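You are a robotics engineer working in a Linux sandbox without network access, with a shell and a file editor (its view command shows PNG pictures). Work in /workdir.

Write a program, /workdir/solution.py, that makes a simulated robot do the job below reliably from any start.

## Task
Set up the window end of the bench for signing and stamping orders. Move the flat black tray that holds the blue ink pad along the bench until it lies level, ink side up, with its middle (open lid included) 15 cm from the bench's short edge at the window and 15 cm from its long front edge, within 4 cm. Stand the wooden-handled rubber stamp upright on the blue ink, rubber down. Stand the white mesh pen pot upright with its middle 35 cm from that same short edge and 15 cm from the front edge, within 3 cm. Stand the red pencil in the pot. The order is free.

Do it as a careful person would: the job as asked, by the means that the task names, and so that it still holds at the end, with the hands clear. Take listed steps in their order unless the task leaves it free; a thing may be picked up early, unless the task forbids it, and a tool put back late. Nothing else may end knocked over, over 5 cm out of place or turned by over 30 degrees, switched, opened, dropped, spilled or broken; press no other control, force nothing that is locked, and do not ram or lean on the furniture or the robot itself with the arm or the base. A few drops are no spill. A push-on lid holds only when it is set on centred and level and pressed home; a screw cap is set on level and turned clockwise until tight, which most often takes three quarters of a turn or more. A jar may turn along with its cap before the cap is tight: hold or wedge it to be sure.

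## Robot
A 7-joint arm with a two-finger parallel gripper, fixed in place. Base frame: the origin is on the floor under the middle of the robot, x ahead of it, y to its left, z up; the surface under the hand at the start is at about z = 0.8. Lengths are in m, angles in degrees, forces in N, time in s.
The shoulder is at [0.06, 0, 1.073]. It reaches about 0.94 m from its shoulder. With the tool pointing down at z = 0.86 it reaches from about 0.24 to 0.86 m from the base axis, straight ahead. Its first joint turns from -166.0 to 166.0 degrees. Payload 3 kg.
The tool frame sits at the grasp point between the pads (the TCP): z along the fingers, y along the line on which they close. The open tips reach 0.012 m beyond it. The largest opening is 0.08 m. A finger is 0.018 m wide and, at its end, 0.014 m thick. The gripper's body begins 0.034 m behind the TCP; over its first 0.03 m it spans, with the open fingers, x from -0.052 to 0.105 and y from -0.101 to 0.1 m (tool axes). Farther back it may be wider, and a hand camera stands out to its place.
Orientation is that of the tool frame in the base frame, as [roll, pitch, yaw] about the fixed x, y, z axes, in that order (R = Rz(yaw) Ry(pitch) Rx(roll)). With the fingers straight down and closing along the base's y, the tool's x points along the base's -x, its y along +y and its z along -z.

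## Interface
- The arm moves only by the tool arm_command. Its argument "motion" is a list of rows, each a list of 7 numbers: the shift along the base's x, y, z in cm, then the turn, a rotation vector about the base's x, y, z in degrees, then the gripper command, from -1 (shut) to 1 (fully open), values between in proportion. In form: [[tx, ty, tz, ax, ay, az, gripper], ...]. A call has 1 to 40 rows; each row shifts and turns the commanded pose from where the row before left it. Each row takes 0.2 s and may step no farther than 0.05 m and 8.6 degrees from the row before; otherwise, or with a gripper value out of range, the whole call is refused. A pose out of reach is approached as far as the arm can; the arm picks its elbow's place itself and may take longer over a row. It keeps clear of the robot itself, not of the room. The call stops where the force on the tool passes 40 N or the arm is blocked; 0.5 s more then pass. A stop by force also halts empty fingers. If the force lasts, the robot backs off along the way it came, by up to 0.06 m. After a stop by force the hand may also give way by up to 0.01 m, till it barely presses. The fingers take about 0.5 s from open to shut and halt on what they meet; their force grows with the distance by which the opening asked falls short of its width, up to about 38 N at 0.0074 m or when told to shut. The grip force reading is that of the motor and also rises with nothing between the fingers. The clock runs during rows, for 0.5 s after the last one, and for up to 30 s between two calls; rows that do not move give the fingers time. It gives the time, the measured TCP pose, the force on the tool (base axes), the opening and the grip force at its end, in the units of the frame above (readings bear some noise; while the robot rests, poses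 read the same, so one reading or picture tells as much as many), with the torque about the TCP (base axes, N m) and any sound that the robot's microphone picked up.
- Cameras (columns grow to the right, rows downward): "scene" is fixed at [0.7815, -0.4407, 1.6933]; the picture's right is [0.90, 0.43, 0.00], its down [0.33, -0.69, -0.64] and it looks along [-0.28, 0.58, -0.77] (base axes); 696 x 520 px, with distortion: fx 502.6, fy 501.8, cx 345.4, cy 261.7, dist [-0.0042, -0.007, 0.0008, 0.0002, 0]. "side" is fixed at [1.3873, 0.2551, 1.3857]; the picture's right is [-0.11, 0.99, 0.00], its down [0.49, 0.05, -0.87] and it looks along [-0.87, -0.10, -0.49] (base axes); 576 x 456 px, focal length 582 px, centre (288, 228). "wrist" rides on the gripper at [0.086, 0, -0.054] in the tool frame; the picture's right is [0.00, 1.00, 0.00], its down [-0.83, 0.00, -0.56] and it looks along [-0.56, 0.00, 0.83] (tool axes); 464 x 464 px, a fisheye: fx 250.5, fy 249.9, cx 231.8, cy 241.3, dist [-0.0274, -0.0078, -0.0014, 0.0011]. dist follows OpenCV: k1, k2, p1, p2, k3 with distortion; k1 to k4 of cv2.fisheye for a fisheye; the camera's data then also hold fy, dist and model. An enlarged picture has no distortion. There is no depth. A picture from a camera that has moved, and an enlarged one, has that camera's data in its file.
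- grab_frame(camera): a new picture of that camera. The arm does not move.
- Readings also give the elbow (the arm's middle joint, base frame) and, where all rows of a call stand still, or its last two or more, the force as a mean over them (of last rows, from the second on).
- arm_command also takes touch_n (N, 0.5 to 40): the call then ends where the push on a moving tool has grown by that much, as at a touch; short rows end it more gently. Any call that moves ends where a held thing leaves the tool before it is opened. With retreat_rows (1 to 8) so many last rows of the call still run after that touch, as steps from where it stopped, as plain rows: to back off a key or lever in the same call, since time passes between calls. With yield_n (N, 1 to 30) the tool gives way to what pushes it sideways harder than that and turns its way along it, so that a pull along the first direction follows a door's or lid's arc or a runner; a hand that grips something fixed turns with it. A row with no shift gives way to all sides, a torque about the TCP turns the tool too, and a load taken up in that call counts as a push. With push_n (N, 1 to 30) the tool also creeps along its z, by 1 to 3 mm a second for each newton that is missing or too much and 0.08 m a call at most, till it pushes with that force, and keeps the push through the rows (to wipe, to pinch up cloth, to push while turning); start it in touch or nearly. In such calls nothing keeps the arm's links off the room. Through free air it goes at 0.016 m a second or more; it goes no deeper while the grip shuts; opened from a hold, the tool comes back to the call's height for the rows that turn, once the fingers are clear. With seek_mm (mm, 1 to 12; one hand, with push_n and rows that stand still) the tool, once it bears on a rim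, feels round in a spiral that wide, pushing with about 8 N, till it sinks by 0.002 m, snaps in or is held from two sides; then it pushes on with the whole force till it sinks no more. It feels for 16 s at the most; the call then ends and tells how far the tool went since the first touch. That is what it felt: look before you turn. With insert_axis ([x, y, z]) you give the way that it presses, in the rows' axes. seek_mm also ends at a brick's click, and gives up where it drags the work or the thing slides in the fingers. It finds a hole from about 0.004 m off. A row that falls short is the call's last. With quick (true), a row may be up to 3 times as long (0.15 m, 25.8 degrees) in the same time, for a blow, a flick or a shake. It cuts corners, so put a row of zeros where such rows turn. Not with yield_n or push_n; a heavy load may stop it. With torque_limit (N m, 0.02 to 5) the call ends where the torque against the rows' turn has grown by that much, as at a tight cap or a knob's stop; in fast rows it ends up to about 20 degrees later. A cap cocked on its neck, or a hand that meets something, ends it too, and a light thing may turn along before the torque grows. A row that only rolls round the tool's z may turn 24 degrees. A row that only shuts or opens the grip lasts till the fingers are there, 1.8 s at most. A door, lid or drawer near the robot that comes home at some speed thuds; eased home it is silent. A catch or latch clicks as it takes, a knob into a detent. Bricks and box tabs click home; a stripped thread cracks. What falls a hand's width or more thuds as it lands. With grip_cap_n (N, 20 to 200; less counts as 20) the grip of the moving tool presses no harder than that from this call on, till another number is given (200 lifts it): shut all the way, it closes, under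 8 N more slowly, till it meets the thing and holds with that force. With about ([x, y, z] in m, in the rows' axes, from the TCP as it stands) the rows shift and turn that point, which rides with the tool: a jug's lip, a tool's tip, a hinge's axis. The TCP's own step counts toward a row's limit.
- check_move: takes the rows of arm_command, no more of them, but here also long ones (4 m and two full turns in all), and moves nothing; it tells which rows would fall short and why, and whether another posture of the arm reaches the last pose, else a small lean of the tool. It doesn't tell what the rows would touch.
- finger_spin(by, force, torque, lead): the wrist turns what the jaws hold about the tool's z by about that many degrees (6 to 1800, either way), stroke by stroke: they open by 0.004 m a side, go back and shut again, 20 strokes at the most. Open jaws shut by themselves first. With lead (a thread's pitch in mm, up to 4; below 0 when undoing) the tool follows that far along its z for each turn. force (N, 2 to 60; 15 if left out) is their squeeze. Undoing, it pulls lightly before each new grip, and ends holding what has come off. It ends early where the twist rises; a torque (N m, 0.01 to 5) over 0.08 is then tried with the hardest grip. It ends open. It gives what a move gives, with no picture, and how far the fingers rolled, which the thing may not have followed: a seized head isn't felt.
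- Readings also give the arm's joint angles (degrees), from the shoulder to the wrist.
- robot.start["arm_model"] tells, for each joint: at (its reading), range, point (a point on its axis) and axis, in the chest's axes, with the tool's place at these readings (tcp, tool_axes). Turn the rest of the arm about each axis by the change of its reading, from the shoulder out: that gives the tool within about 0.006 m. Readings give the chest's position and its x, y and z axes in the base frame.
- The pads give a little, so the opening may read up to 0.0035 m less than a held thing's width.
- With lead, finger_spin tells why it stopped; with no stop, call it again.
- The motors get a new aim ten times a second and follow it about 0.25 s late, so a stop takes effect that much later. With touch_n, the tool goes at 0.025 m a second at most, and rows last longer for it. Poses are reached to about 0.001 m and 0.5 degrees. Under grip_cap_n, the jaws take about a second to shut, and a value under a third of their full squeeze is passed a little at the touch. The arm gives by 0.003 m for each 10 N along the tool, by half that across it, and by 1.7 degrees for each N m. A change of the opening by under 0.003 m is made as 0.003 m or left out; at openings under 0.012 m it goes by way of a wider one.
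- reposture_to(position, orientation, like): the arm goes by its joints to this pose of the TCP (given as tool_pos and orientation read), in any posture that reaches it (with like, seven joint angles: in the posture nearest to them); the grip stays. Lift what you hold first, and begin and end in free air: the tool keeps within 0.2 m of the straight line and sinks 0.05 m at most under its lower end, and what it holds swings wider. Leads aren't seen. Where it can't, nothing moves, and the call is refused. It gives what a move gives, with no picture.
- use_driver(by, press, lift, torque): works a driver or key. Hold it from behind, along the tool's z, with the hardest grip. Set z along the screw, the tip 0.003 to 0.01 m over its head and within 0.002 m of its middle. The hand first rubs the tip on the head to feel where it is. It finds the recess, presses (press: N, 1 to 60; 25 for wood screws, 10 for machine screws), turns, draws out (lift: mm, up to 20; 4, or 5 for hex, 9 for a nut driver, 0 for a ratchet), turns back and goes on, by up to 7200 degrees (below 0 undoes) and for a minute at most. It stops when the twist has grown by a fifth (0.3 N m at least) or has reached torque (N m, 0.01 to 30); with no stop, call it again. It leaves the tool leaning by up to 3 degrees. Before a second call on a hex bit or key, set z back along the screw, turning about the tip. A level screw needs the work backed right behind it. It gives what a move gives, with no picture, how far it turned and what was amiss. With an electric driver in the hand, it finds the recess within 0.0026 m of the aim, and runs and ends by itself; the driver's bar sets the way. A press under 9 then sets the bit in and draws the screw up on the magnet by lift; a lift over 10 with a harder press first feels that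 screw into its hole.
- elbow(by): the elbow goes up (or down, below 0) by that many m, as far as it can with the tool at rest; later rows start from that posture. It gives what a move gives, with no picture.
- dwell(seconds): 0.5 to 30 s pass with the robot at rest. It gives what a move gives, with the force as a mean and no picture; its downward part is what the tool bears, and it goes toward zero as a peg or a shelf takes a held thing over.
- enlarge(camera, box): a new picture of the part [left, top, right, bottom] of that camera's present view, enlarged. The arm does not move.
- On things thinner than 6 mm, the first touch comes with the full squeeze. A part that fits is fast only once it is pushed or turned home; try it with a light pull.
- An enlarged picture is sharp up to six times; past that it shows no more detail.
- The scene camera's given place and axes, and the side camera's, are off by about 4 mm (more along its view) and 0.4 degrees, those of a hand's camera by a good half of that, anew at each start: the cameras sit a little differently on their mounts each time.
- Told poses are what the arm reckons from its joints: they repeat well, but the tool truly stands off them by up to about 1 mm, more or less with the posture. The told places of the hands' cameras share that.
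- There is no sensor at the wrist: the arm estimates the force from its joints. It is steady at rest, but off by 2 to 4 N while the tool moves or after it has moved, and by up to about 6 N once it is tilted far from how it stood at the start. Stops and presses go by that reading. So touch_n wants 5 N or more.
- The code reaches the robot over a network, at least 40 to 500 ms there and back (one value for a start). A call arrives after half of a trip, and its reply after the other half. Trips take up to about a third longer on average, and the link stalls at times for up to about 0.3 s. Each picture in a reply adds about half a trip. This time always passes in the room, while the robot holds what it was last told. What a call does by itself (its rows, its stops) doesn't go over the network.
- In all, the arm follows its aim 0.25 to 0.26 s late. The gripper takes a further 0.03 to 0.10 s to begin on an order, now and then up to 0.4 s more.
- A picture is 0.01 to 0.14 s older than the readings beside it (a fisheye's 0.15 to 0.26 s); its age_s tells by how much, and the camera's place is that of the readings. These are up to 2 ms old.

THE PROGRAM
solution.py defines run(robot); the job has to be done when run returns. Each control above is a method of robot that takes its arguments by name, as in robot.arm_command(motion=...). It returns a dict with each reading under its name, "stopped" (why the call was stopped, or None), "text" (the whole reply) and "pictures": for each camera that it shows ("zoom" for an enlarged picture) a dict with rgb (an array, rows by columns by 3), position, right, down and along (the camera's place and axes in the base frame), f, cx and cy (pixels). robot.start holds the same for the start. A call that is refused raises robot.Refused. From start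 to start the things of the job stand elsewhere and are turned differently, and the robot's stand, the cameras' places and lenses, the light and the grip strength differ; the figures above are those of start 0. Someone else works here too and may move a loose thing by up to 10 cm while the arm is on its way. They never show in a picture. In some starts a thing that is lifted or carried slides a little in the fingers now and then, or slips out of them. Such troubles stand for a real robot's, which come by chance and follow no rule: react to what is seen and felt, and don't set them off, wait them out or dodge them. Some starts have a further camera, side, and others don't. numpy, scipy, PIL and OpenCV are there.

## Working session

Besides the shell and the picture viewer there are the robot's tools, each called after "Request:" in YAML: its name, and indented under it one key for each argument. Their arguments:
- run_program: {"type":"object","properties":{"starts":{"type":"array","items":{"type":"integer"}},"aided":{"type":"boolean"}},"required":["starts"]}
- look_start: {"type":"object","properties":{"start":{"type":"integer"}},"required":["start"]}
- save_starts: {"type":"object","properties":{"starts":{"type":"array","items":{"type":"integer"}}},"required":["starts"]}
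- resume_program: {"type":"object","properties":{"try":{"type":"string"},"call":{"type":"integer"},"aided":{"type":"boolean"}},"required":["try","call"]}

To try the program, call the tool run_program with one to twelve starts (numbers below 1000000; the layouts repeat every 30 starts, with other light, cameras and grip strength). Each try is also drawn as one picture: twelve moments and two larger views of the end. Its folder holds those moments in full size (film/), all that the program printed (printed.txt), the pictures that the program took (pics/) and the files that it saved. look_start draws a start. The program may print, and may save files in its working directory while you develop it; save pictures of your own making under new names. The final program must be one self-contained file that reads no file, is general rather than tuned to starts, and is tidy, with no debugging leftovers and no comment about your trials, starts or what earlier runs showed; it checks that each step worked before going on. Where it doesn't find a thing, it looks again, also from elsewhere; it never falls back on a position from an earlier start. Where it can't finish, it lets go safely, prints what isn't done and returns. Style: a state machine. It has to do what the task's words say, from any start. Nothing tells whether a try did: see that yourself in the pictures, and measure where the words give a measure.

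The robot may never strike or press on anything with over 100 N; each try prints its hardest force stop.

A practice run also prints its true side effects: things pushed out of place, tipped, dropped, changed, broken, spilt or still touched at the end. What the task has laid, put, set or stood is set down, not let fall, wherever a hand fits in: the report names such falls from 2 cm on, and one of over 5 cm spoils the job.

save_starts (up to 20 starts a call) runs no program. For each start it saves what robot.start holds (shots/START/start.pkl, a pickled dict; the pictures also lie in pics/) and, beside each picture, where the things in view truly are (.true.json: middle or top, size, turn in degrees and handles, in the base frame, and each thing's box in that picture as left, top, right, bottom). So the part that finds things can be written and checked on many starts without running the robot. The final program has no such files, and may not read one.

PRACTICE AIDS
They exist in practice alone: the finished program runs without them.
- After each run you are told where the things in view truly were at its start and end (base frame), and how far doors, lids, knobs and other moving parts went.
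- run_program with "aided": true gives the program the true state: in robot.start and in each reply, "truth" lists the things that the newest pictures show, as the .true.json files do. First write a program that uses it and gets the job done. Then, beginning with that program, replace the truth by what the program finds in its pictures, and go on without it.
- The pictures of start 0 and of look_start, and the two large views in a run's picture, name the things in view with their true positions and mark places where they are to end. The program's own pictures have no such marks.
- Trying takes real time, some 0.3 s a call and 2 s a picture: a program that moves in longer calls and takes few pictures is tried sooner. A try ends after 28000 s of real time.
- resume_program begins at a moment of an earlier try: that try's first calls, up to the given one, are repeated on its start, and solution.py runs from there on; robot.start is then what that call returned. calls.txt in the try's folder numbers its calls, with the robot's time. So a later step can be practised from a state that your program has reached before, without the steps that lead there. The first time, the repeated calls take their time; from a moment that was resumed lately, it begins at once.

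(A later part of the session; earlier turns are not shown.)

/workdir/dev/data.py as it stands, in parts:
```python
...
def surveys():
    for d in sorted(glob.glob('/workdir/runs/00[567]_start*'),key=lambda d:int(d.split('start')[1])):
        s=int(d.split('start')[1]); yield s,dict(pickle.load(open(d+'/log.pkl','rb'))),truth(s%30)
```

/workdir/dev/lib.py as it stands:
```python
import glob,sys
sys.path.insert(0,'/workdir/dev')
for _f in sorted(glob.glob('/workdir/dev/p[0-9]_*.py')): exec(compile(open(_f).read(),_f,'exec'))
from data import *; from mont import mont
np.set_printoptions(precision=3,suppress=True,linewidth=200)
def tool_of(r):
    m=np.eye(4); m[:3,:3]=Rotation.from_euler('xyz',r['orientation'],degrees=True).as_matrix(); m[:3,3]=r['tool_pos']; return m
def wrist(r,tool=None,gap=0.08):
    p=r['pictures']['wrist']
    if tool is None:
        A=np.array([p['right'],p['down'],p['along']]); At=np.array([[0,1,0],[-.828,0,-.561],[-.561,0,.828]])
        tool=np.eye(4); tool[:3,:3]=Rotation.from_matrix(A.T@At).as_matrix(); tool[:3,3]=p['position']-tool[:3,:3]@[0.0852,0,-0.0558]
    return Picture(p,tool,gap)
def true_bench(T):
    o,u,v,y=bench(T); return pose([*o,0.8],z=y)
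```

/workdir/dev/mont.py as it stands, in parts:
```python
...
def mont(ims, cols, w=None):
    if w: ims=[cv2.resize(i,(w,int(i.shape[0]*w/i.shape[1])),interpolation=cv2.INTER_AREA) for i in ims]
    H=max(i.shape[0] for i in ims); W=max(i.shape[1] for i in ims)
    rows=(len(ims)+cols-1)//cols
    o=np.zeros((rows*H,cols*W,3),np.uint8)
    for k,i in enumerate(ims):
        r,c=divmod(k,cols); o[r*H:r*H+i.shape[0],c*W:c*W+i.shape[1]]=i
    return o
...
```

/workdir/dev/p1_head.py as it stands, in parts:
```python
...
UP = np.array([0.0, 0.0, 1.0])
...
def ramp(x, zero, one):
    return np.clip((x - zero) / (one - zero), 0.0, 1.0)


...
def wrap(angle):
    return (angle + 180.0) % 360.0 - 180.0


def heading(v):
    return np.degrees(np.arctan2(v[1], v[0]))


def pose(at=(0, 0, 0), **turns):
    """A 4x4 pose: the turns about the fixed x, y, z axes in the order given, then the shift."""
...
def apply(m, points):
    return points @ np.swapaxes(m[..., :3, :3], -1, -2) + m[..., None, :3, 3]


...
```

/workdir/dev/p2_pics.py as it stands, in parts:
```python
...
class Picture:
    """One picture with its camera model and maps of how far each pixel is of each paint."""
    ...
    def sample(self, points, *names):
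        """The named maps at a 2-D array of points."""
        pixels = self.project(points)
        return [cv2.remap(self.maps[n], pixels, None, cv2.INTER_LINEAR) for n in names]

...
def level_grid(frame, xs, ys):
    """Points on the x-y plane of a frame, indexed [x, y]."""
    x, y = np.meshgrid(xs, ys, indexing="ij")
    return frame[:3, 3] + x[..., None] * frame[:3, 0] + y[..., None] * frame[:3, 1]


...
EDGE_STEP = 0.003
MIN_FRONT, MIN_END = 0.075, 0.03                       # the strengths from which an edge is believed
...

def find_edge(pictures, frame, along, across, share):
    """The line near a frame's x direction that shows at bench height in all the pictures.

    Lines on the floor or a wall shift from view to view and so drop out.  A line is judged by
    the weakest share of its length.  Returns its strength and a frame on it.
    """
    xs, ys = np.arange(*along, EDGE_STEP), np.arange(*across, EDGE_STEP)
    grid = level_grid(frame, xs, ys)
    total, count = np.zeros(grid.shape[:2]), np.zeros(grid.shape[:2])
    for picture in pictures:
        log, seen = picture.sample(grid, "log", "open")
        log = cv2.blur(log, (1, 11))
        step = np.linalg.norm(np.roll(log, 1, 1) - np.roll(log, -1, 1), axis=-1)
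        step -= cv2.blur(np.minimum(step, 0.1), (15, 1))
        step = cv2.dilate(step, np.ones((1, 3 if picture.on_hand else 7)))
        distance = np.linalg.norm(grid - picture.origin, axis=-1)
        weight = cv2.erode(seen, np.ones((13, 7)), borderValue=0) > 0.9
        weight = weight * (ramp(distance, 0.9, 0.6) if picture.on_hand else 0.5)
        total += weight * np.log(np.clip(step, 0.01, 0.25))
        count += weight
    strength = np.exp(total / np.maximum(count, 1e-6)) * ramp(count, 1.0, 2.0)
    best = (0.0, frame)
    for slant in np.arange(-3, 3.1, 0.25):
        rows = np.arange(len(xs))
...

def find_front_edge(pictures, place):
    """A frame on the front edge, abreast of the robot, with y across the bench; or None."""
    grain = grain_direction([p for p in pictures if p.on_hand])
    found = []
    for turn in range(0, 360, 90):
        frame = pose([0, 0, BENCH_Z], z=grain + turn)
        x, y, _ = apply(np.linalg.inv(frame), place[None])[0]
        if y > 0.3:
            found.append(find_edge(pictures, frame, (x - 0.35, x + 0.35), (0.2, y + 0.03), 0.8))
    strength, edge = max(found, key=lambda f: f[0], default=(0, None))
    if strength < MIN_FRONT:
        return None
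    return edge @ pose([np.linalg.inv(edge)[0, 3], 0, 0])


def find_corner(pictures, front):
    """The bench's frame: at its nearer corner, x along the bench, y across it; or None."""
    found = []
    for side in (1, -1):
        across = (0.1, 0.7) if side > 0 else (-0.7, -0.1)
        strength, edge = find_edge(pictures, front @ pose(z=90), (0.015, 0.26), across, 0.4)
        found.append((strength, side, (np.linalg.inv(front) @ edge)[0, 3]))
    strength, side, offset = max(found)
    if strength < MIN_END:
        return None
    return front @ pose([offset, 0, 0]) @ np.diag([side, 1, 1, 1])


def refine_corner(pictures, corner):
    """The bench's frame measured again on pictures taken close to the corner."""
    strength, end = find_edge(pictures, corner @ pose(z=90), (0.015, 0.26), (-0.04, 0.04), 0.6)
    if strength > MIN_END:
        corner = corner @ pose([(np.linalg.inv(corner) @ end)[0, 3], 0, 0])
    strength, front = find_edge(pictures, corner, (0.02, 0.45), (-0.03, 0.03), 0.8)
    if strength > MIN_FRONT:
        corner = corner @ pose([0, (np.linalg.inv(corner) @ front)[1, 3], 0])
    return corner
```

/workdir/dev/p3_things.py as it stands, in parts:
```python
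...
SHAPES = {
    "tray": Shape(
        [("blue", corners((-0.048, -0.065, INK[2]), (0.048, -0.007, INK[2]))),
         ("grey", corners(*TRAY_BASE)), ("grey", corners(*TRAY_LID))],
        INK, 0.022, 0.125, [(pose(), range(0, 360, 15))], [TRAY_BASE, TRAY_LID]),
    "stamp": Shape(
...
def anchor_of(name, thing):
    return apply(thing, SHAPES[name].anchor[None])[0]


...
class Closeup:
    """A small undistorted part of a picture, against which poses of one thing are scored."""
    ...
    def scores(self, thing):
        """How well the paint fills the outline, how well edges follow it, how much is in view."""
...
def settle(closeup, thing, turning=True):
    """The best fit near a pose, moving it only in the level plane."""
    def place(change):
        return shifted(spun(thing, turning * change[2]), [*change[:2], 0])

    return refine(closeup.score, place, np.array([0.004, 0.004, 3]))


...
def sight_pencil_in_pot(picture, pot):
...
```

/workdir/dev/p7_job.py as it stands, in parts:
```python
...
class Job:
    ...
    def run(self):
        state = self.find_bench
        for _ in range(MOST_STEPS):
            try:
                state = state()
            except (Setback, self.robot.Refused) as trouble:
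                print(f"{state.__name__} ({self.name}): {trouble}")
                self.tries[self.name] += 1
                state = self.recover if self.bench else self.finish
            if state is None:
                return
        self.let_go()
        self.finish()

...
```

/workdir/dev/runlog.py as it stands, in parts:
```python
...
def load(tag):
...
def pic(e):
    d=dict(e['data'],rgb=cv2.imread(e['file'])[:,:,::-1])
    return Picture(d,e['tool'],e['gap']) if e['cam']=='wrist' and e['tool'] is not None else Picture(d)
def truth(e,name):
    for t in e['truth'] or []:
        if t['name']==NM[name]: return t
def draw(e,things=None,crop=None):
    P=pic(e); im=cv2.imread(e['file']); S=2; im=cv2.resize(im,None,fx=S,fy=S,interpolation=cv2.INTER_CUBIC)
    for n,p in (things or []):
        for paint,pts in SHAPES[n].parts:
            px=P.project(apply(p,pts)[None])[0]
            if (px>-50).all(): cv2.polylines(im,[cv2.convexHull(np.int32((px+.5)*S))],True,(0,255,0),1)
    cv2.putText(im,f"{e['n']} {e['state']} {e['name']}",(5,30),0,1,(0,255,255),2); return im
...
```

View /workdir/m1.png

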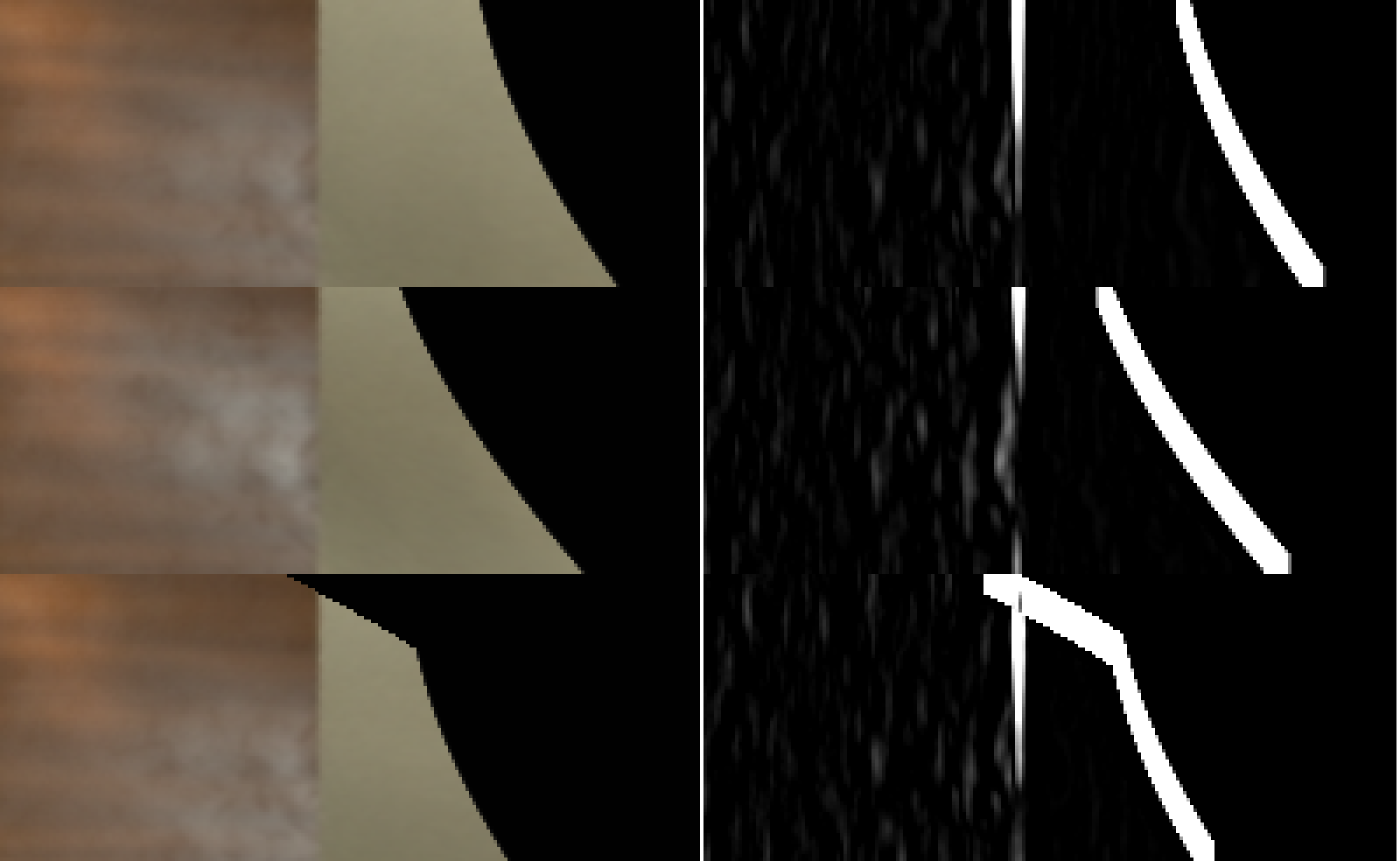

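```bash
cd /workdir/dev; cat data.py truth.py | head -40; cat t5.py t6.py; sed -n 1,60p collect1.py | grep -n "view\|VIEW" 
```

```text
import sys,glob,pickle,re,numpy as np
sys.path.insert(0,'/workdir/dev')
from truth import truth,bench
def surveys():
    for d in sorted(glob.glob('/workdir/runs/00[567]_start*'),key=lambda d:int(d.split('start')[1])):
        s=int(d.split('start')[1]); yield s,dict(pickle.load(open(d+'/log.pkl','rb'))),truth(s%30)
import json,glob,pickle,numpy as np
def truth(s):
    T={}
    for f in sorted(glob.glob(f'/workdir/shots/{s}/pics/*.true.json')):
        for t in json.load(open(f))['things']:
            k=t['name']+('' if 'centre' in t else '_top')
            T.setdefault(k,t)
    return T
def start(s): return pickle.load(open(f'/workdir/shots/{s}/start.pkl','rb'))
if __name__=='__main__':
  for s in range(20):
    T=truth(s); d=start(s)
    b=T.get('bench left end_top')
    print(s,'tool',d['tool_pos'],d['orientation'],'bench',b and (b['top'],b['yaw']),list(d['pictures']))
    if b:
        a=np.radians(b['yaw']); u=np.array([np.cos(a),np.sin(a)]); v=np.array([-u[1],u[0]]); o=np.array(b['top'][:2])
    st=''
    for k,t in T.items():
        if k.startswith('bench'): continue
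        c=np.array(t.get('centre',t.get('top')))
        st+=f"   {k}:{c[:2].tolist()} r{np.hypot(*c[:2]):.2f} uv({(c[:2]-o)@u:.3f},{(c[:2]-o)@v:.3f}) {t['size']} y{t['yaw']-b['yaw']:.0f}\n"
    if s<4: print(st,end='')
def bench(T):
    b=T['bench left end_top']; a=np.radians(b['yaw']); u=np.array([np.cos(a),np.sin(a)]); v=np.array([-u[1],u[0]])
    return np.array(b['top'][:2])-0.23*u-0.17*v,u,v,b['yaw']
from lib import *
for s,L,T in surveys():
    if s>=30: continue
    S=L['start']; B=true_bench(T); Bi=np.linalg.inv(B); t=Bi@tool_of(S)
    o=f"{s:2d} hand {t[:3,3]} hd {heading(t[:,0]):5.0f} j {np.array(S['joint angles']).round(0)}"
    for k in ['rubber stamp','ink pad','pen pot','pencil']:
        c=apply(Bi,np.array([T[k]['centre']]))[0]; o+=f" | {c[0]:.2f} {c[1]:.2f} {wrap(T[k]['yaw']-heading(B[:,0])):4.0f}"
    print(o)
from lib import *
import sys
ims=[]
for s,L,T in surveys():
    if s not in eval(sys.argv[1]): continue
    r=L[sys.argv[2]]; P=wrist(r) if len(sys.argv)<4 else Picture(r['pictures'][sys.argv[3]])
    ims.append(r['pictures']['wrist' if len(sys.argv)<4 else sys.argv[3]]['rgb'][:,:,::-1])
    g=lambda *n: np.uint8(255*np.dstack([P.maps[k] for k in n]))
    ims+= [g('blue','tan','red'),g('white','white','grey'),g('bare','bare','open')]
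cv2.imwrite('m1.png',mont(ims,4,400))
```

```bash
cd /workdir/dev; python - <<'E'
def sub(f,a,b):
    s=open(f).read(); assert s.count(a)==1,(f,a,s.count(a)); open(f,'w').write(s.replace(a,b))
sub('p2_pics.py','''        log = cv2.blur(log, (1, 11))
        step = np.linalg.norm(np.roll(log, 1, 1) - np.roll(log, -1, 1), axis=-1)
''','''        log = cv2.blur(log, (1, 11))
        redness = log[..., 0] - log[..., 1]
        step = np.hypot(np.linalg.norm(np.roll(log, 1, 1) - np.roll(log, -1, 1), axis=-1),
                        2.5 * (np.roll(redness, 2, 1) - np.roll(redness, -2, 1)))
''')
sub('p2_pics.py','''(0.015, 0.26), across, 0.4)''','''(0.015, 0.24), across, 0.6)''')
E
cat > t14.py <<'E'
from runlog import *
import lib
fe=find_edge; out=[]
def f(*a):
    r=fe(*a); out.append(round(r[0],3)); return r
lib.find_edge=f
def rep(tag,c,B):
    print(tag,out, None if c is None else ((np.linalg.inv(B)@c)[:2,3]*1000).round(1), None if c is None else round(wrap(heading(c[:3,0])-heading(B[:3,0])),2)); out.clear()
for run in sorted(glob.glob('/workdir/runs/01*')):
    tag=os.path.basename(run); s=int(tag.split('start')[1]); D,L=load(tag); L=[e for e in L if e['state'] in (None,'find_bench')]
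    P=[pic(e) if e['n'] or e['cam']!='wrist' else wrist({'pictures':{'wrist':dict(e['data'],rgb=cv2.imread(e['file'])[:,:,::-1])}}) for e in L]
    import truth as TT; T=TT.truth(s%30); B=true_bench(T); k=sum(e['n']==0 for e in L)+2
    front=find_front_edge(P[:k],np.array(T['ink pad']['centre'])); c=find_corner(P[k:k+2],front); rep(tag,c,B)
    if c is not None: rep('   ref',refine_corner(P[k:],c),B)
for s,L,T in surveys():
    B=true_bench(T); P=[wrist(r) for n,r in L.items() if 'wrist' in r.get('pictures',{})]
    front=find_front_edge(P[:3]+[Picture(p) for c,p in L['start']['pictures'].items() if c!='wrist'],np.array(T['ink pad']['centre']))
    near=sorted(P,key=lambda p:np.linalg.norm(p.origin[:2]-apply(B,np.array([[.35,.1,0]]))[0,:2]))[:2]
    rep(s,find_corner(near,front) if front is not None else None,B)
E
python t14.py
```

```text
010_start0 [np.float64(0.207), np.float64(0.086), np.float64(0.082)] [4.7 2.2] -0.25
   ref [np.float64(0.113), np.float64(0.215)] [2.7 2.2] -0.25
010_start1 [np.float64(0.205), np.float64(0.152), np.float64(0.065)] [ 6.4 -6.5] 0.25
   ref [np.float64(0.164), np.float64(0.144)] [ 4.4 -6.5] 0.25
010_start2 [np.float64(0.201), np.float64(0.157), np.float64(0.115)] [10.1 -6.1] 0.5
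   ref [np.float64(0.168), np.float64(0.22)] [ 8.  -0.2] 0.5
010_start3 [np.float64(0.201), np.float64(0.056), np.float64(0.033)] [0.8 4.6] -0.5
   ref [np.float64(0.081), np.float64(0.169)] [-1.2  1.6] -0.5
010_start4 [np.float64(0.205), np.float64(0.054), np.float64(0.036)] [ 1.9 -0.5] -0.25
   ref [np.float64(0.068), np.float64(0.214)] [ 2.9 -0.5] -0.25
010_start5 [np.float64(0.213), np.float64(0.149), np.float64(0.143)] [-1.5  0.5] -0.5
   ref [np.float64(0.162), np.float64(0.215)] [-0.5 -2.5] -0.5
0 [np.float64(0.208), np.float64(0.018), np.float64(0.079)] [507.7  -0. ] 179.75
1 [np.float64(0.222), np.float64(0.012), np.float64(0.062)] [670.2  -5.4] -180.0
2 [np.float64(0.207), np.float64(0.175), np.float64(0.116)] [ 8.2 -0.8] 0.0
3 [np.float64(0.198), np.float64(0.012), np.float64(0.037)] [530.   -2.4] -180.0
4 [np.float64(0.202), np.float64(0.0), 0.0] None None
5 [np.float64(0.217), np.float64(0.056), np.float64(0.039)] [-1.4  1.2] -0.5
6 [np.float64(0.18), np.float64(0.089), np.float64(0.056)] [3.8 2.3] 0.0
7 [np.float64(0.194), np.float64(0.005), np.float64(0.015)] None None
8 [np.float64(0.21), np.float64(0.171), np.float64(0.079)] [ 3.3 -3.7] 0.25
9 [np.float64(0.213), np.float64(0.025), np.float64(0.002)] None None
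10 [np.float64(0.177), np.float64(0.009), np.float64(0.052)] [569.   -0.7] -180.0
11 [np.float64(0.04), np.float64(0.227), np.float64(0.013), np.float64(0.012)] None None
12 [np.float64(0.195), np.float64(0.0), np.float64(0.111)] [443.8   3.7] -180.0
13 [np.float64(0.216), np.float64(0.013), np.float64(0.065)] [634.2  -1.8] -180.0
14 [np.float64(0.197), np.float64(0.004), np.float64(0.007)] None None
15 [np.float64(0.216), np.float64(0.01), np.float64(0.05)] [725.7  -1.6] -180.0
16 [np.float64(0.225), np.float64(0.004), np.float64(0.001)] None None
17 [np.float64(0.074), np.float64(0.194), np.float64(0.012), np.float64(0.013)] None None
18 [np.float64(0.202), np.float64(0.004), np.float64(0.0)] None None
19 [np.float64(0.216), np.float64(0.008), np.float64(0.055)] [530.   -2.7] -180.0
34 [np.float64(0.203), 0.0, 0.0] None None
41 [np.float64(0.026), np.float64(0.185), np.float64(0.011), np.float64(0.01)] None None
47 [np.float64(0.063), np.float64(0.182), np.float64(0.01), np.float64(0.011)] None None
62 [np.float64(0.212), np.float64(0.062), np.float64(0.114)] [582.3  -0.5] 179.75
68 [np.float64(0.198), np.float64(0.012), np.float64(0.048)] [604.2  -1.3] -180.0
```

```bash
cd /workdir/dev; python - <<'E'
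s=open('p2_pics.py').read()
a=s.index('def find_edge('); b=s.index('def find_front_edge(')
s=s[:a]+'''def edge_strength(pictures, frame, xs, ys):
    """How strongly an edge along a frame's x shows at bench height in all the pictures.

    Lines on the floor or a wall shift from view to view and so drop out.  Zero means unseen.
    """
    grid = level_grid(frame, xs, ys)
    total, count = np.zeros(grid.shape[:2]), np.zeros(grid.shape[:2])
    for picture in pictures:
        log, seen = picture.sample(grid, "log", "open")
        log = cv2.blur(log, (1, 11))
        redness = log[..., 0] - log[..., 1]
        step = np.hypot(np.linalg.norm(np.roll(log, 1, 1) - np.roll(log, -1, 1), axis=-1),
                        2.5 * (np.roll(redness, 2, 1) - np.roll(redness, -2, 1)))
        step -= cv2.blur(np.minimum(step, 0.1), (15, 1))
        step = cv2.dilate(step, np.ones((1, 3 if picture.on_hand else 7)))
        distance = np.linalg.norm(grid - picture.origin, axis=-1)
        weight = cv2.erode(seen, np.ones((13, 7)), borderValue=0) > 0.9
        weight = weight * (ramp(distance, 0.9, 0.6) if picture.on_hand else 0.5)
        total += weight * np.log(np.clip(step, 0.01, 0.25))
        count += weight
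    return np.exp(total / np.maximum(count, 1e-6)) * ramp(count, 1.0, 2.0)


def find_edge(pictures, frame, along, across, share, weight=np.ones_like):
    """The best line near a frame's x direction, judged by the weakest share of its length.

    Returns its strength, weighted by its place across, and a frame on it.
    """
    xs, ys = np.arange(*along, EDGE_STEP), np.arange(*across, EDGE_STEP)
    strength = edge_strength(pictures, frame, xs, ys) * weight(ys)
    best = (0.0, frame)
    for slant in np.arange(-3, 3.1, 0.25):
        rows = np.arange(len(xs))
        shift = (rows - rows.mean()) * np.tan(np.radians(slant))
        columns = np.arange(len(ys)) + shift[:, None]
        lines = ndimage.map_coordinates(
            strength, [np.broadcast_to(rows[:, None], columns.shape), columns], order=1)
        weakest = np.sort(lines, axis=0)[:int(share * len(xs))]
        profile = ndimage.gaussian_filter1d(weakest.mean(0), 1)
        if profile.max() > best[0]:
            best = profile.max(), frame @ pose([xs.mean(), ys[profile.argmax()], 0], z=slant)
    return best


'''+s[b:]
a=s.index('def find_corner('); b=s.index('def refine_corner(')
s=s[:a]+'''def find_corner(pictures, front):
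    """The bench's frame: at its nearer corner, x along the bench, y across it; or None.

    The corner is where a line across the bench begins and the front edge goes no farther.
    """
    found = []
    for side in (1, -1):
        frame = front @ np.diag([side, 1, 1, 1])

        def front_has_ended(outward):
            beyond = edge_strength(pictures, frame, -outward - 0.04,
                                   np.arange(-0.03, 0.031, EDGE_STEP))[:, 8:13].max(1)
            return ramp(ndimage.uniform_filter1d(beyond, 13), 0.09, 0.045) * (beyond > 0)

        strength, end = find_edge(pictures, frame @ pose(z=90), (0.015, 0.24), (0.05, 0.75), 0.7,
                                  front_has_ended)
        found.append((strength, frame @ pose([(np.linalg.inv(frame) @ end)[0, 3], 0, 0])))
    strength, corner = max(found, key=lambda f: f[0])
    return corner if strength > MIN_END else None


'''+s[b:]
open('p2_pics.py','w').write(s)
E
sed -i 's/out.append(round(r\[0\],3))/out.append(round(float(r[0]),3))/' t14.py; python t14.py
```

```text
010_start0 [0.207, 0.085, 0.0] [6.7 2.2] -0.25
   ref [0.114, 0.215] [4.7 2.2] -0.25
010_start1 [0.205, 0.007, 0.003] None None
010_start2 [0.201, 0.0, 0.0] None None
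010_start3 [0.201, 0.059, 0.01] [2.8 4.6] -0.5
   ref [0.081, 0.168] [0.8 1.6] -0.5
010_start4 [0.205, 0.065, 0.0] [ 3.9 -0.5] -0.25
   ref [0.068, 0.214] [ 1.9 -0.5] -0.25
010_start5 [0.213, 0.158, 0.0] [-2.5  0.5] -0.5
   ref [0.165, 0.215] [-1.5 -2.5] -0.5
0 [0.208, 0.0, 0.0] None None
1 [0.222, 0.004, 0.008] None None
2 [0.207, 0.0, 0.0] None None
3 [0.198, 0.0, 0.01] None None
4 [0.202, 0.0, 0.0] None None
5 [0.217, 0.0, 0.0] None None
6 [0.18, 0.011, 0.007] None None
7 [0.194, 0.0, 0.0] None None
8 [0.21, 0.0, 0.0] None None
9 [0.213, 0.0, 0.0] None None
10 [0.177, 0.011, 0.0] None None
11 [0.04, 0.227, 0.0, 0.0] None None
12 [0.195, 0.0, 0.0] None None
13 [0.216, 0.004, 0.0] None None
14 [0.197, 0.0, 0.0] None None
15 [0.216, 0.0, 0.006] None None
16 [0.225, 0.0, 0.0] None None
17 [0.074, 0.194, 0.0, 0.005] None None
18 [0.202, 0.0, 0.0] None None
19 [0.216, 0.0, 0.0] None None
34 [0.203, 0.0, 0.0] None None
41 [0.026, 0.185, 0.0, 0.009] None None
47 [0.063, 0.182, 0.0, 0.002] None None
62 [0.212, 0.0, 0.001] None None
68 [0.198, 0.012, 0.009] None None
```

```bash
cd /workdir/dev; cat > t15.py <<'E'
from runlog import *
import truth as TT
ims=[]
for run in sorted(glob.glob('/workdir/runs/010*')):
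    tag=os.path.basename(run); s=int(tag.split('start')[1]); D,L=load(tag); L=[e for e in L if e['state']=='find_bench'][2:]
    B=true_bench(TT.truth(s%30)); P=[pic(e) for e in L]
    xs=np.arange(-0.15,0.1,0.015)
    for k in ([0,1],[0,1,2]): print(s,k,edge_strength([P[i] for i in k],B,xs,np.arange(-0.03,0.031,EDGE_STEP))[:,8:13].max(1).round(2))
    if s in (1,2): ims+=[draw(e) for e in L]
cv2.imwrite('/workdir/m1.png',mont(ims,6,320))
E
python t15.py
```

```text
0 [0, 1] [0. 0. 0. 0. 0. 0. 0. 0. 0. 0. 0. 0. 0. 0. 0. 0. 0.]
0 [0, 1, 2] [0.   0.   0.   0.   0.   0.   0.   0.   0.   0.   0.25 0.   0.   0.   0.   0.   0.  ]
1 [0, 1] [0. 0. 0. 0. 0. 0. 0. 0. 0. 0. 0. 0. 0. 0. 0. 0. 0.]
1 [0, 1, 2] [0. 0. 0. 0. 0. 0. 0. 0. 0. 0. 0. 0. 0. 0. 0. 0. 0.]
2 [0, 1] [0. 0. 0. 0. 0. 0. 0. 0. 0. 0. 0. 0. 0. 0. 0. 0. 0.]
2 [0, 1, 2] [0. 0. 0. 0. 0. 0. 0. 0. 0. 0. 0. 0. 0. 0. 0. 0. 0.]
3 [0, 1] [0. 0. 0. 0. 0. 0. 0. 0. 0. 0. 0. 0. 0. 0. 0. 0. 0.]
3 [0, 1, 2] [0.   0.   0.   0.   0.   0.   0.   0.   0.   0.   0.21 0.   0.   0.   0.   0.   0.  ]
4 [0, 1] [0. 0. 0. 0. 0. 0. 0. 0. 0. 0. 0. 0. 0. 0. 0. 0. 0.]
4 [0, 1, 2] [0. 0. 0. 0. 0. 0. 0. 0. 0. 0. 0. 0. 0. 0. 0. 0. 0.]
5 [0, 1] [0.   0.   0.   0.   0.   0.   0.   0.   0.   0.25 0.25 0.   0.   0.   0.   0.   0.  ]
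5 [0, 1, 2] [0.   0.   0.   0.   0.   0.   0.01 0.25 0.25 0.25 0.25 0.   0.   0.   0.   0.   0.  ]
```

View /workdir/m1.png

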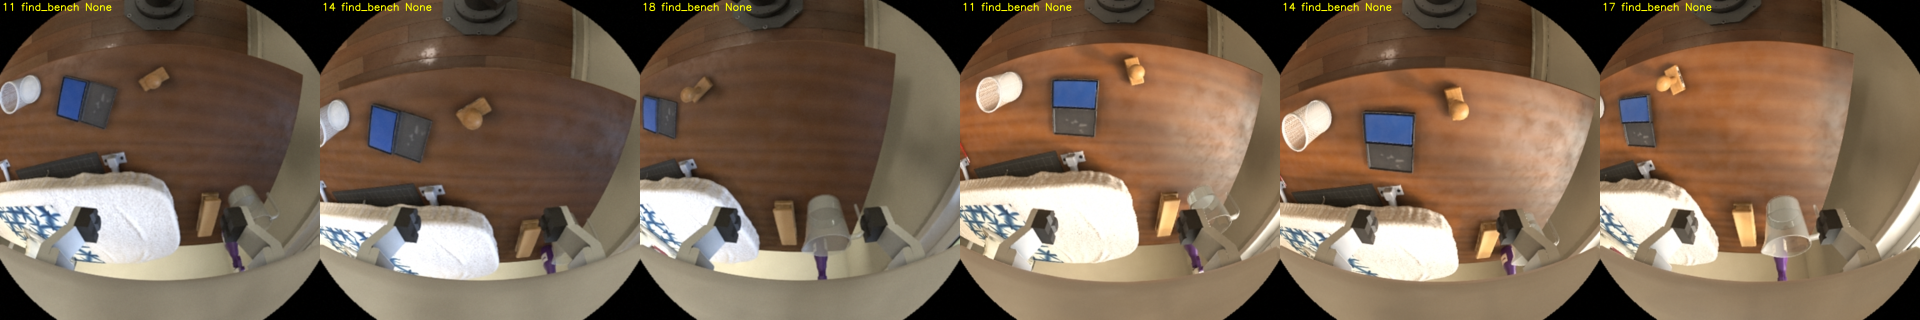

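```bash
cd /workdir/dev; cat > t16.py <<'E'
from runlog import *
ims=[]
for tag,a,b,name in (('010_start1',61,69,'tray'),('010_start3',55,80,'tray'),('010_start5',210,235,'pencil')):
    D,L=load(tag)
    for e in L:
        if a<=e['n']<=b and e['cam']=='wrist' and (name=='pencil' or e['state']=='approach'):
            P=pic(e); th=e['things']
            if name=='tray':
                c=Closeup(P,SHAPES[name],anchor_of(name,th[name])); s=settle(c,th[name])
            else:
                s=sight_pencil_in_pot(P,th['pot']); c=Closeup(P,SHAPES["pencil"], th['pot'][:3, 3] + 0.075 * UP, 160)
            print(tag,e['n'],e['state'],round(s.score,2),np.round(c.scores(s.pose),2), truth(e,name) and (s.pose[:3,3]-truth(e,name)['centre']).round(3)); ims.append(draw(e,[(name,s.pose)]))
cv2.imwrite('/workdir/m1.png',mont(ims,4,480))
E
python t16.py
```

```text
010_start1 65 approach 0.64 [0.33 0.79 1.  ] [-0.001 -0.003 -0.008]
010_start1 68 approach 0.57 [0.4  0.65 0.93] [-0.001 -0.004 -0.008]
010_start3 66 approach 0.55 [0.24 0.71 1.  ] [-0.     0.001 -0.008]
010_start3 77 approach 0.56 [0.24 0.71 1.  ] [-0.     0.001 -0.008]
010_start5 212 review 0.55 [0.63 0.51 1.  ] [-0.004  0.003  0.   ]
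010_start5 216 review 0.62 [0.74 0.56 1.  ] [ 0.    -0.005  0.003]
010_start5 219 check 0.59 [0.39 0.68 1.  ] [-0.003 -0.001 -0.   ]
010_start5 222 check 0.51 [0.38 0.58 1.  ] [-0.     0.     0.003]
010_start5 225 search 0.62 [0.37 0.74 1.  ] [-0.001 -0.005  0.001]
010_start5 230 search 0.55 [0.44 0.61 1.  ] [-0.005 -0.001  0.002]
010_start5 233 search 0.61 [0.37 0.73 1.  ] [-0.001 -0.005  0.001]
```

View /workdir/m1.png

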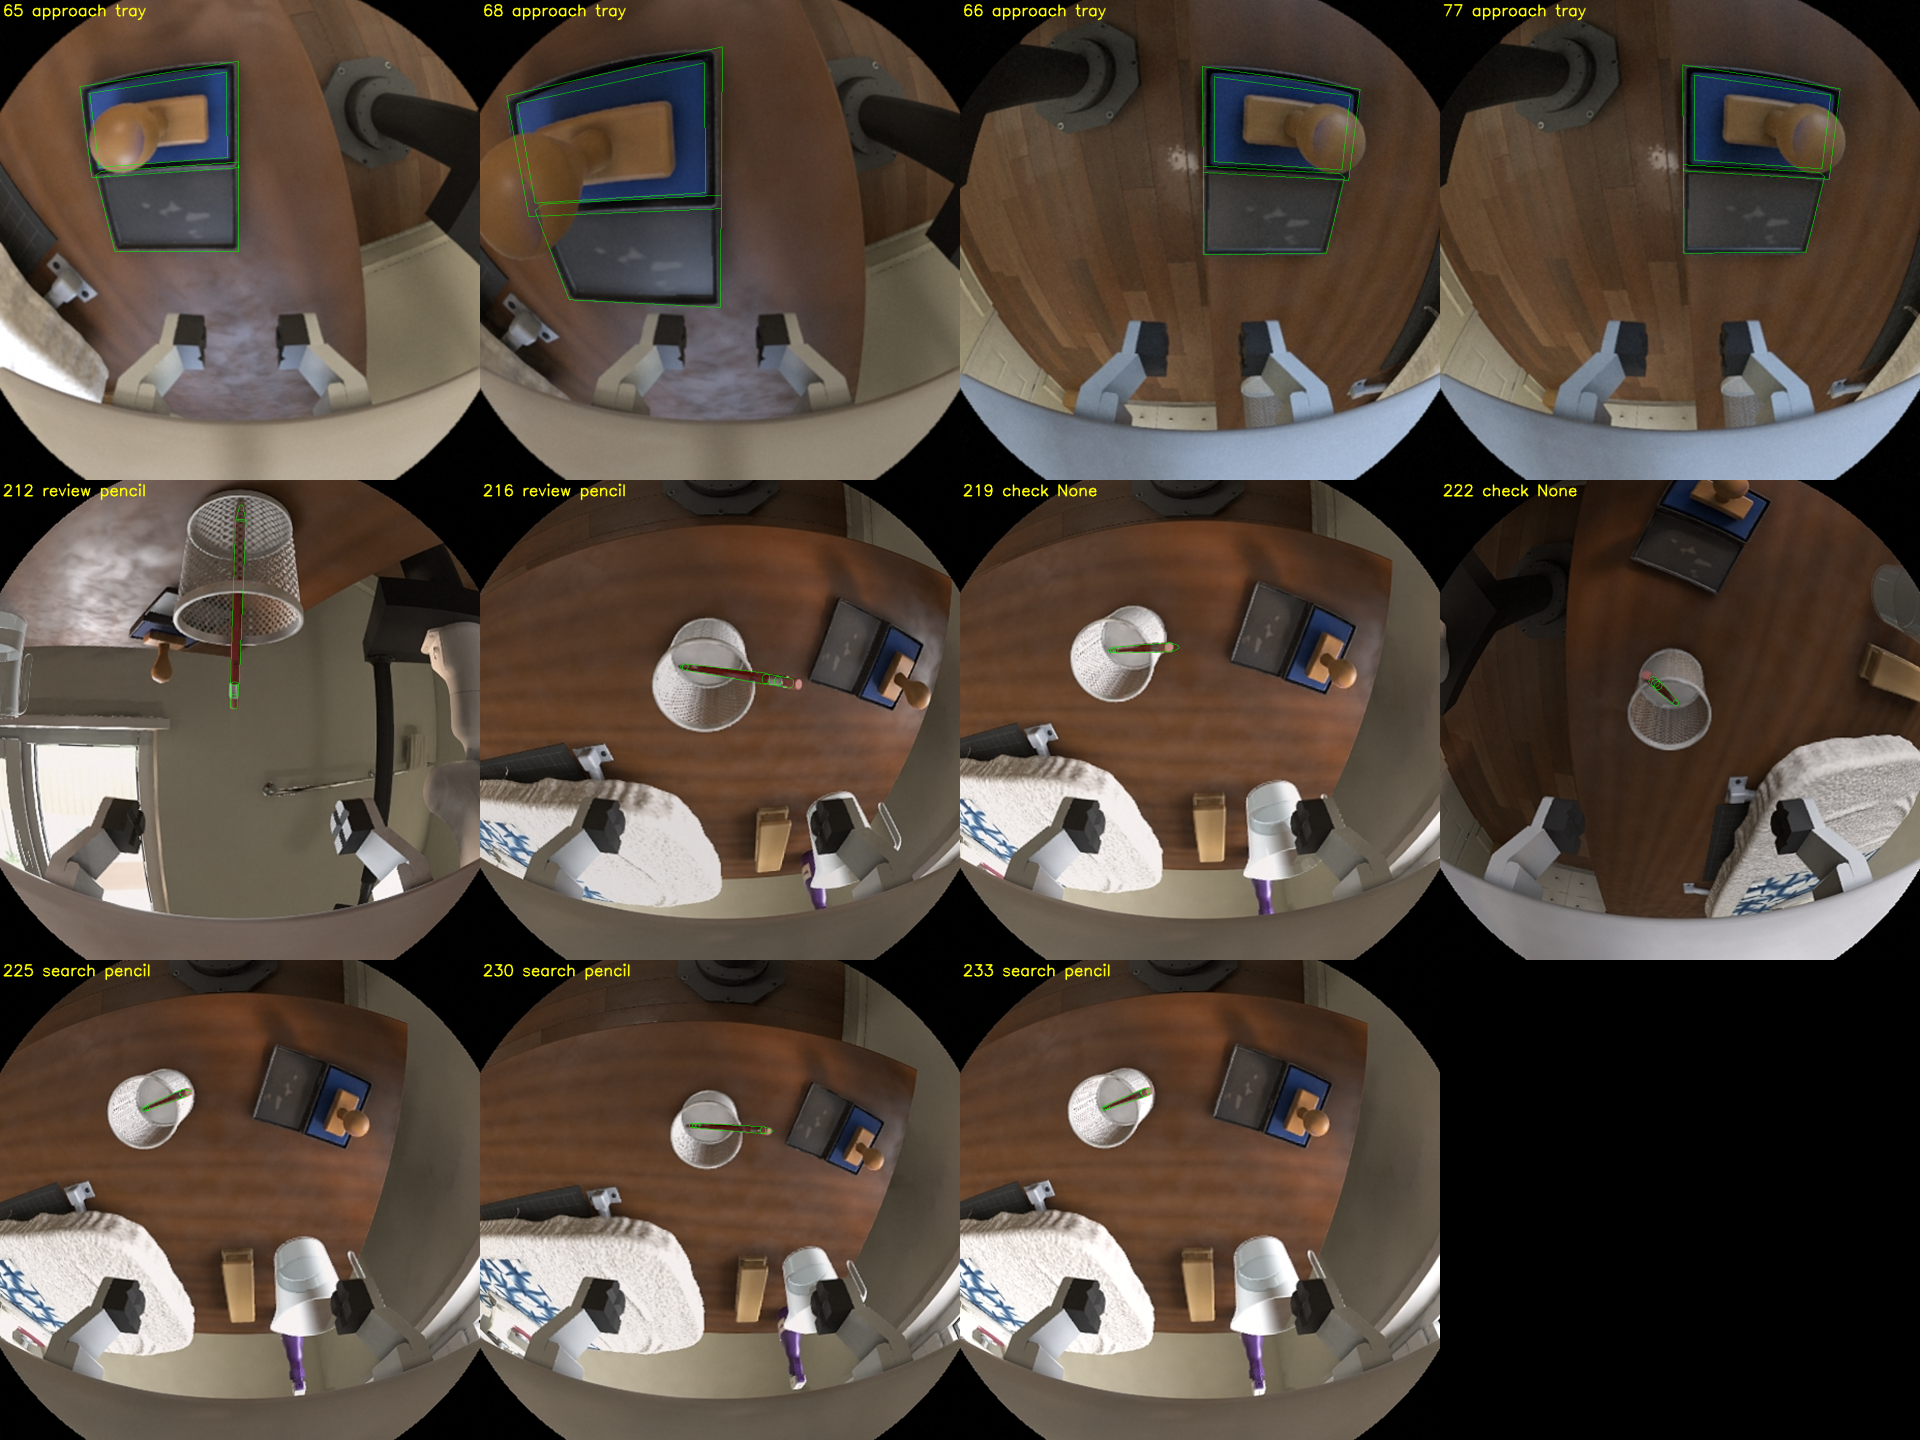

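```bash
cd /workdir/dev; cat > t17.py <<'E'
from runlog import *
D,L=load('010_start1')
for e in L:
    if 380<=e['n']<=404: t=truth(e,'pencil'); print(e['n'],e['state'],t and (t['centre'],t['yaw']), e['tool'][:3,3])
cv2.imwrite('/workdir/m1.png',mont([draw(e,[('pencil',e['things']['pencil'])]) for e in L if 385<=e['n']<=404],4,400))
yes=[];no=[]
for tag in ('009_start0','010_start0','010_start1','010_start2','010_start3','010_start5'):
    D,L=load(tag)
    for e in L[::2]:
        if e['cam']=='wrist' and e['things'] and 'pot' in e['things'] and e['state'] not in('carry',) and np.linalg.norm(e['things']['pot'][:3,3]-e['data']['position'])<0.45:
            t=truth(e,'pencil'); s=sight_pencil_in_pot(pic(e),e['things']['pot'])
            (yes if t and t['centre'][2]>0.85 else no).append(round(float(s.score),2))
print(sorted(yes)); print(sorted(no)[-15:])
E
python t17.py
```

```text
380 review ([0.733, 0.014, 0.804], 148.0) [ 0.796 -0.023  0.921]
384 inspect ([0.733, 0.014, 0.804], 148.0) [0.731 0.015 1.02 ]
389 approach ([0.733, 0.014, 0.804], 148.0) [ 0.796 -0.028  0.922]
392 approach ([0.733, 0.014, 0.804], 148.0) [ 0.786 -0.019  0.864]
403 inspect ([0.751, -0.059, 0.804], 147.0) [0.732 0.016 1.02 ]
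[0.13, 0.14, 0.14, 0.39, 0.45, 0.51, 0.51, 0.54, 0.54, 0.54, 0.55, 0.55, 0.55, 0.56, 0.56, 0.56, 0.56, 0.57, 0.57, 0.57, 0.57, 0.59, 0.61, 0.61, 0.62, 0.62, 0.62, 0.63, 0.64, 0.66, 0.67, 0.68, 0.69, 0.71, 0.71, 0.72]
[0.18, 0.18, 0.18, 0.19, 0.19, 0.2, 0.22, 0.22, 0.22, 0.24, 0.26, 0.27, 0.28, 0.29, 0.31]
```

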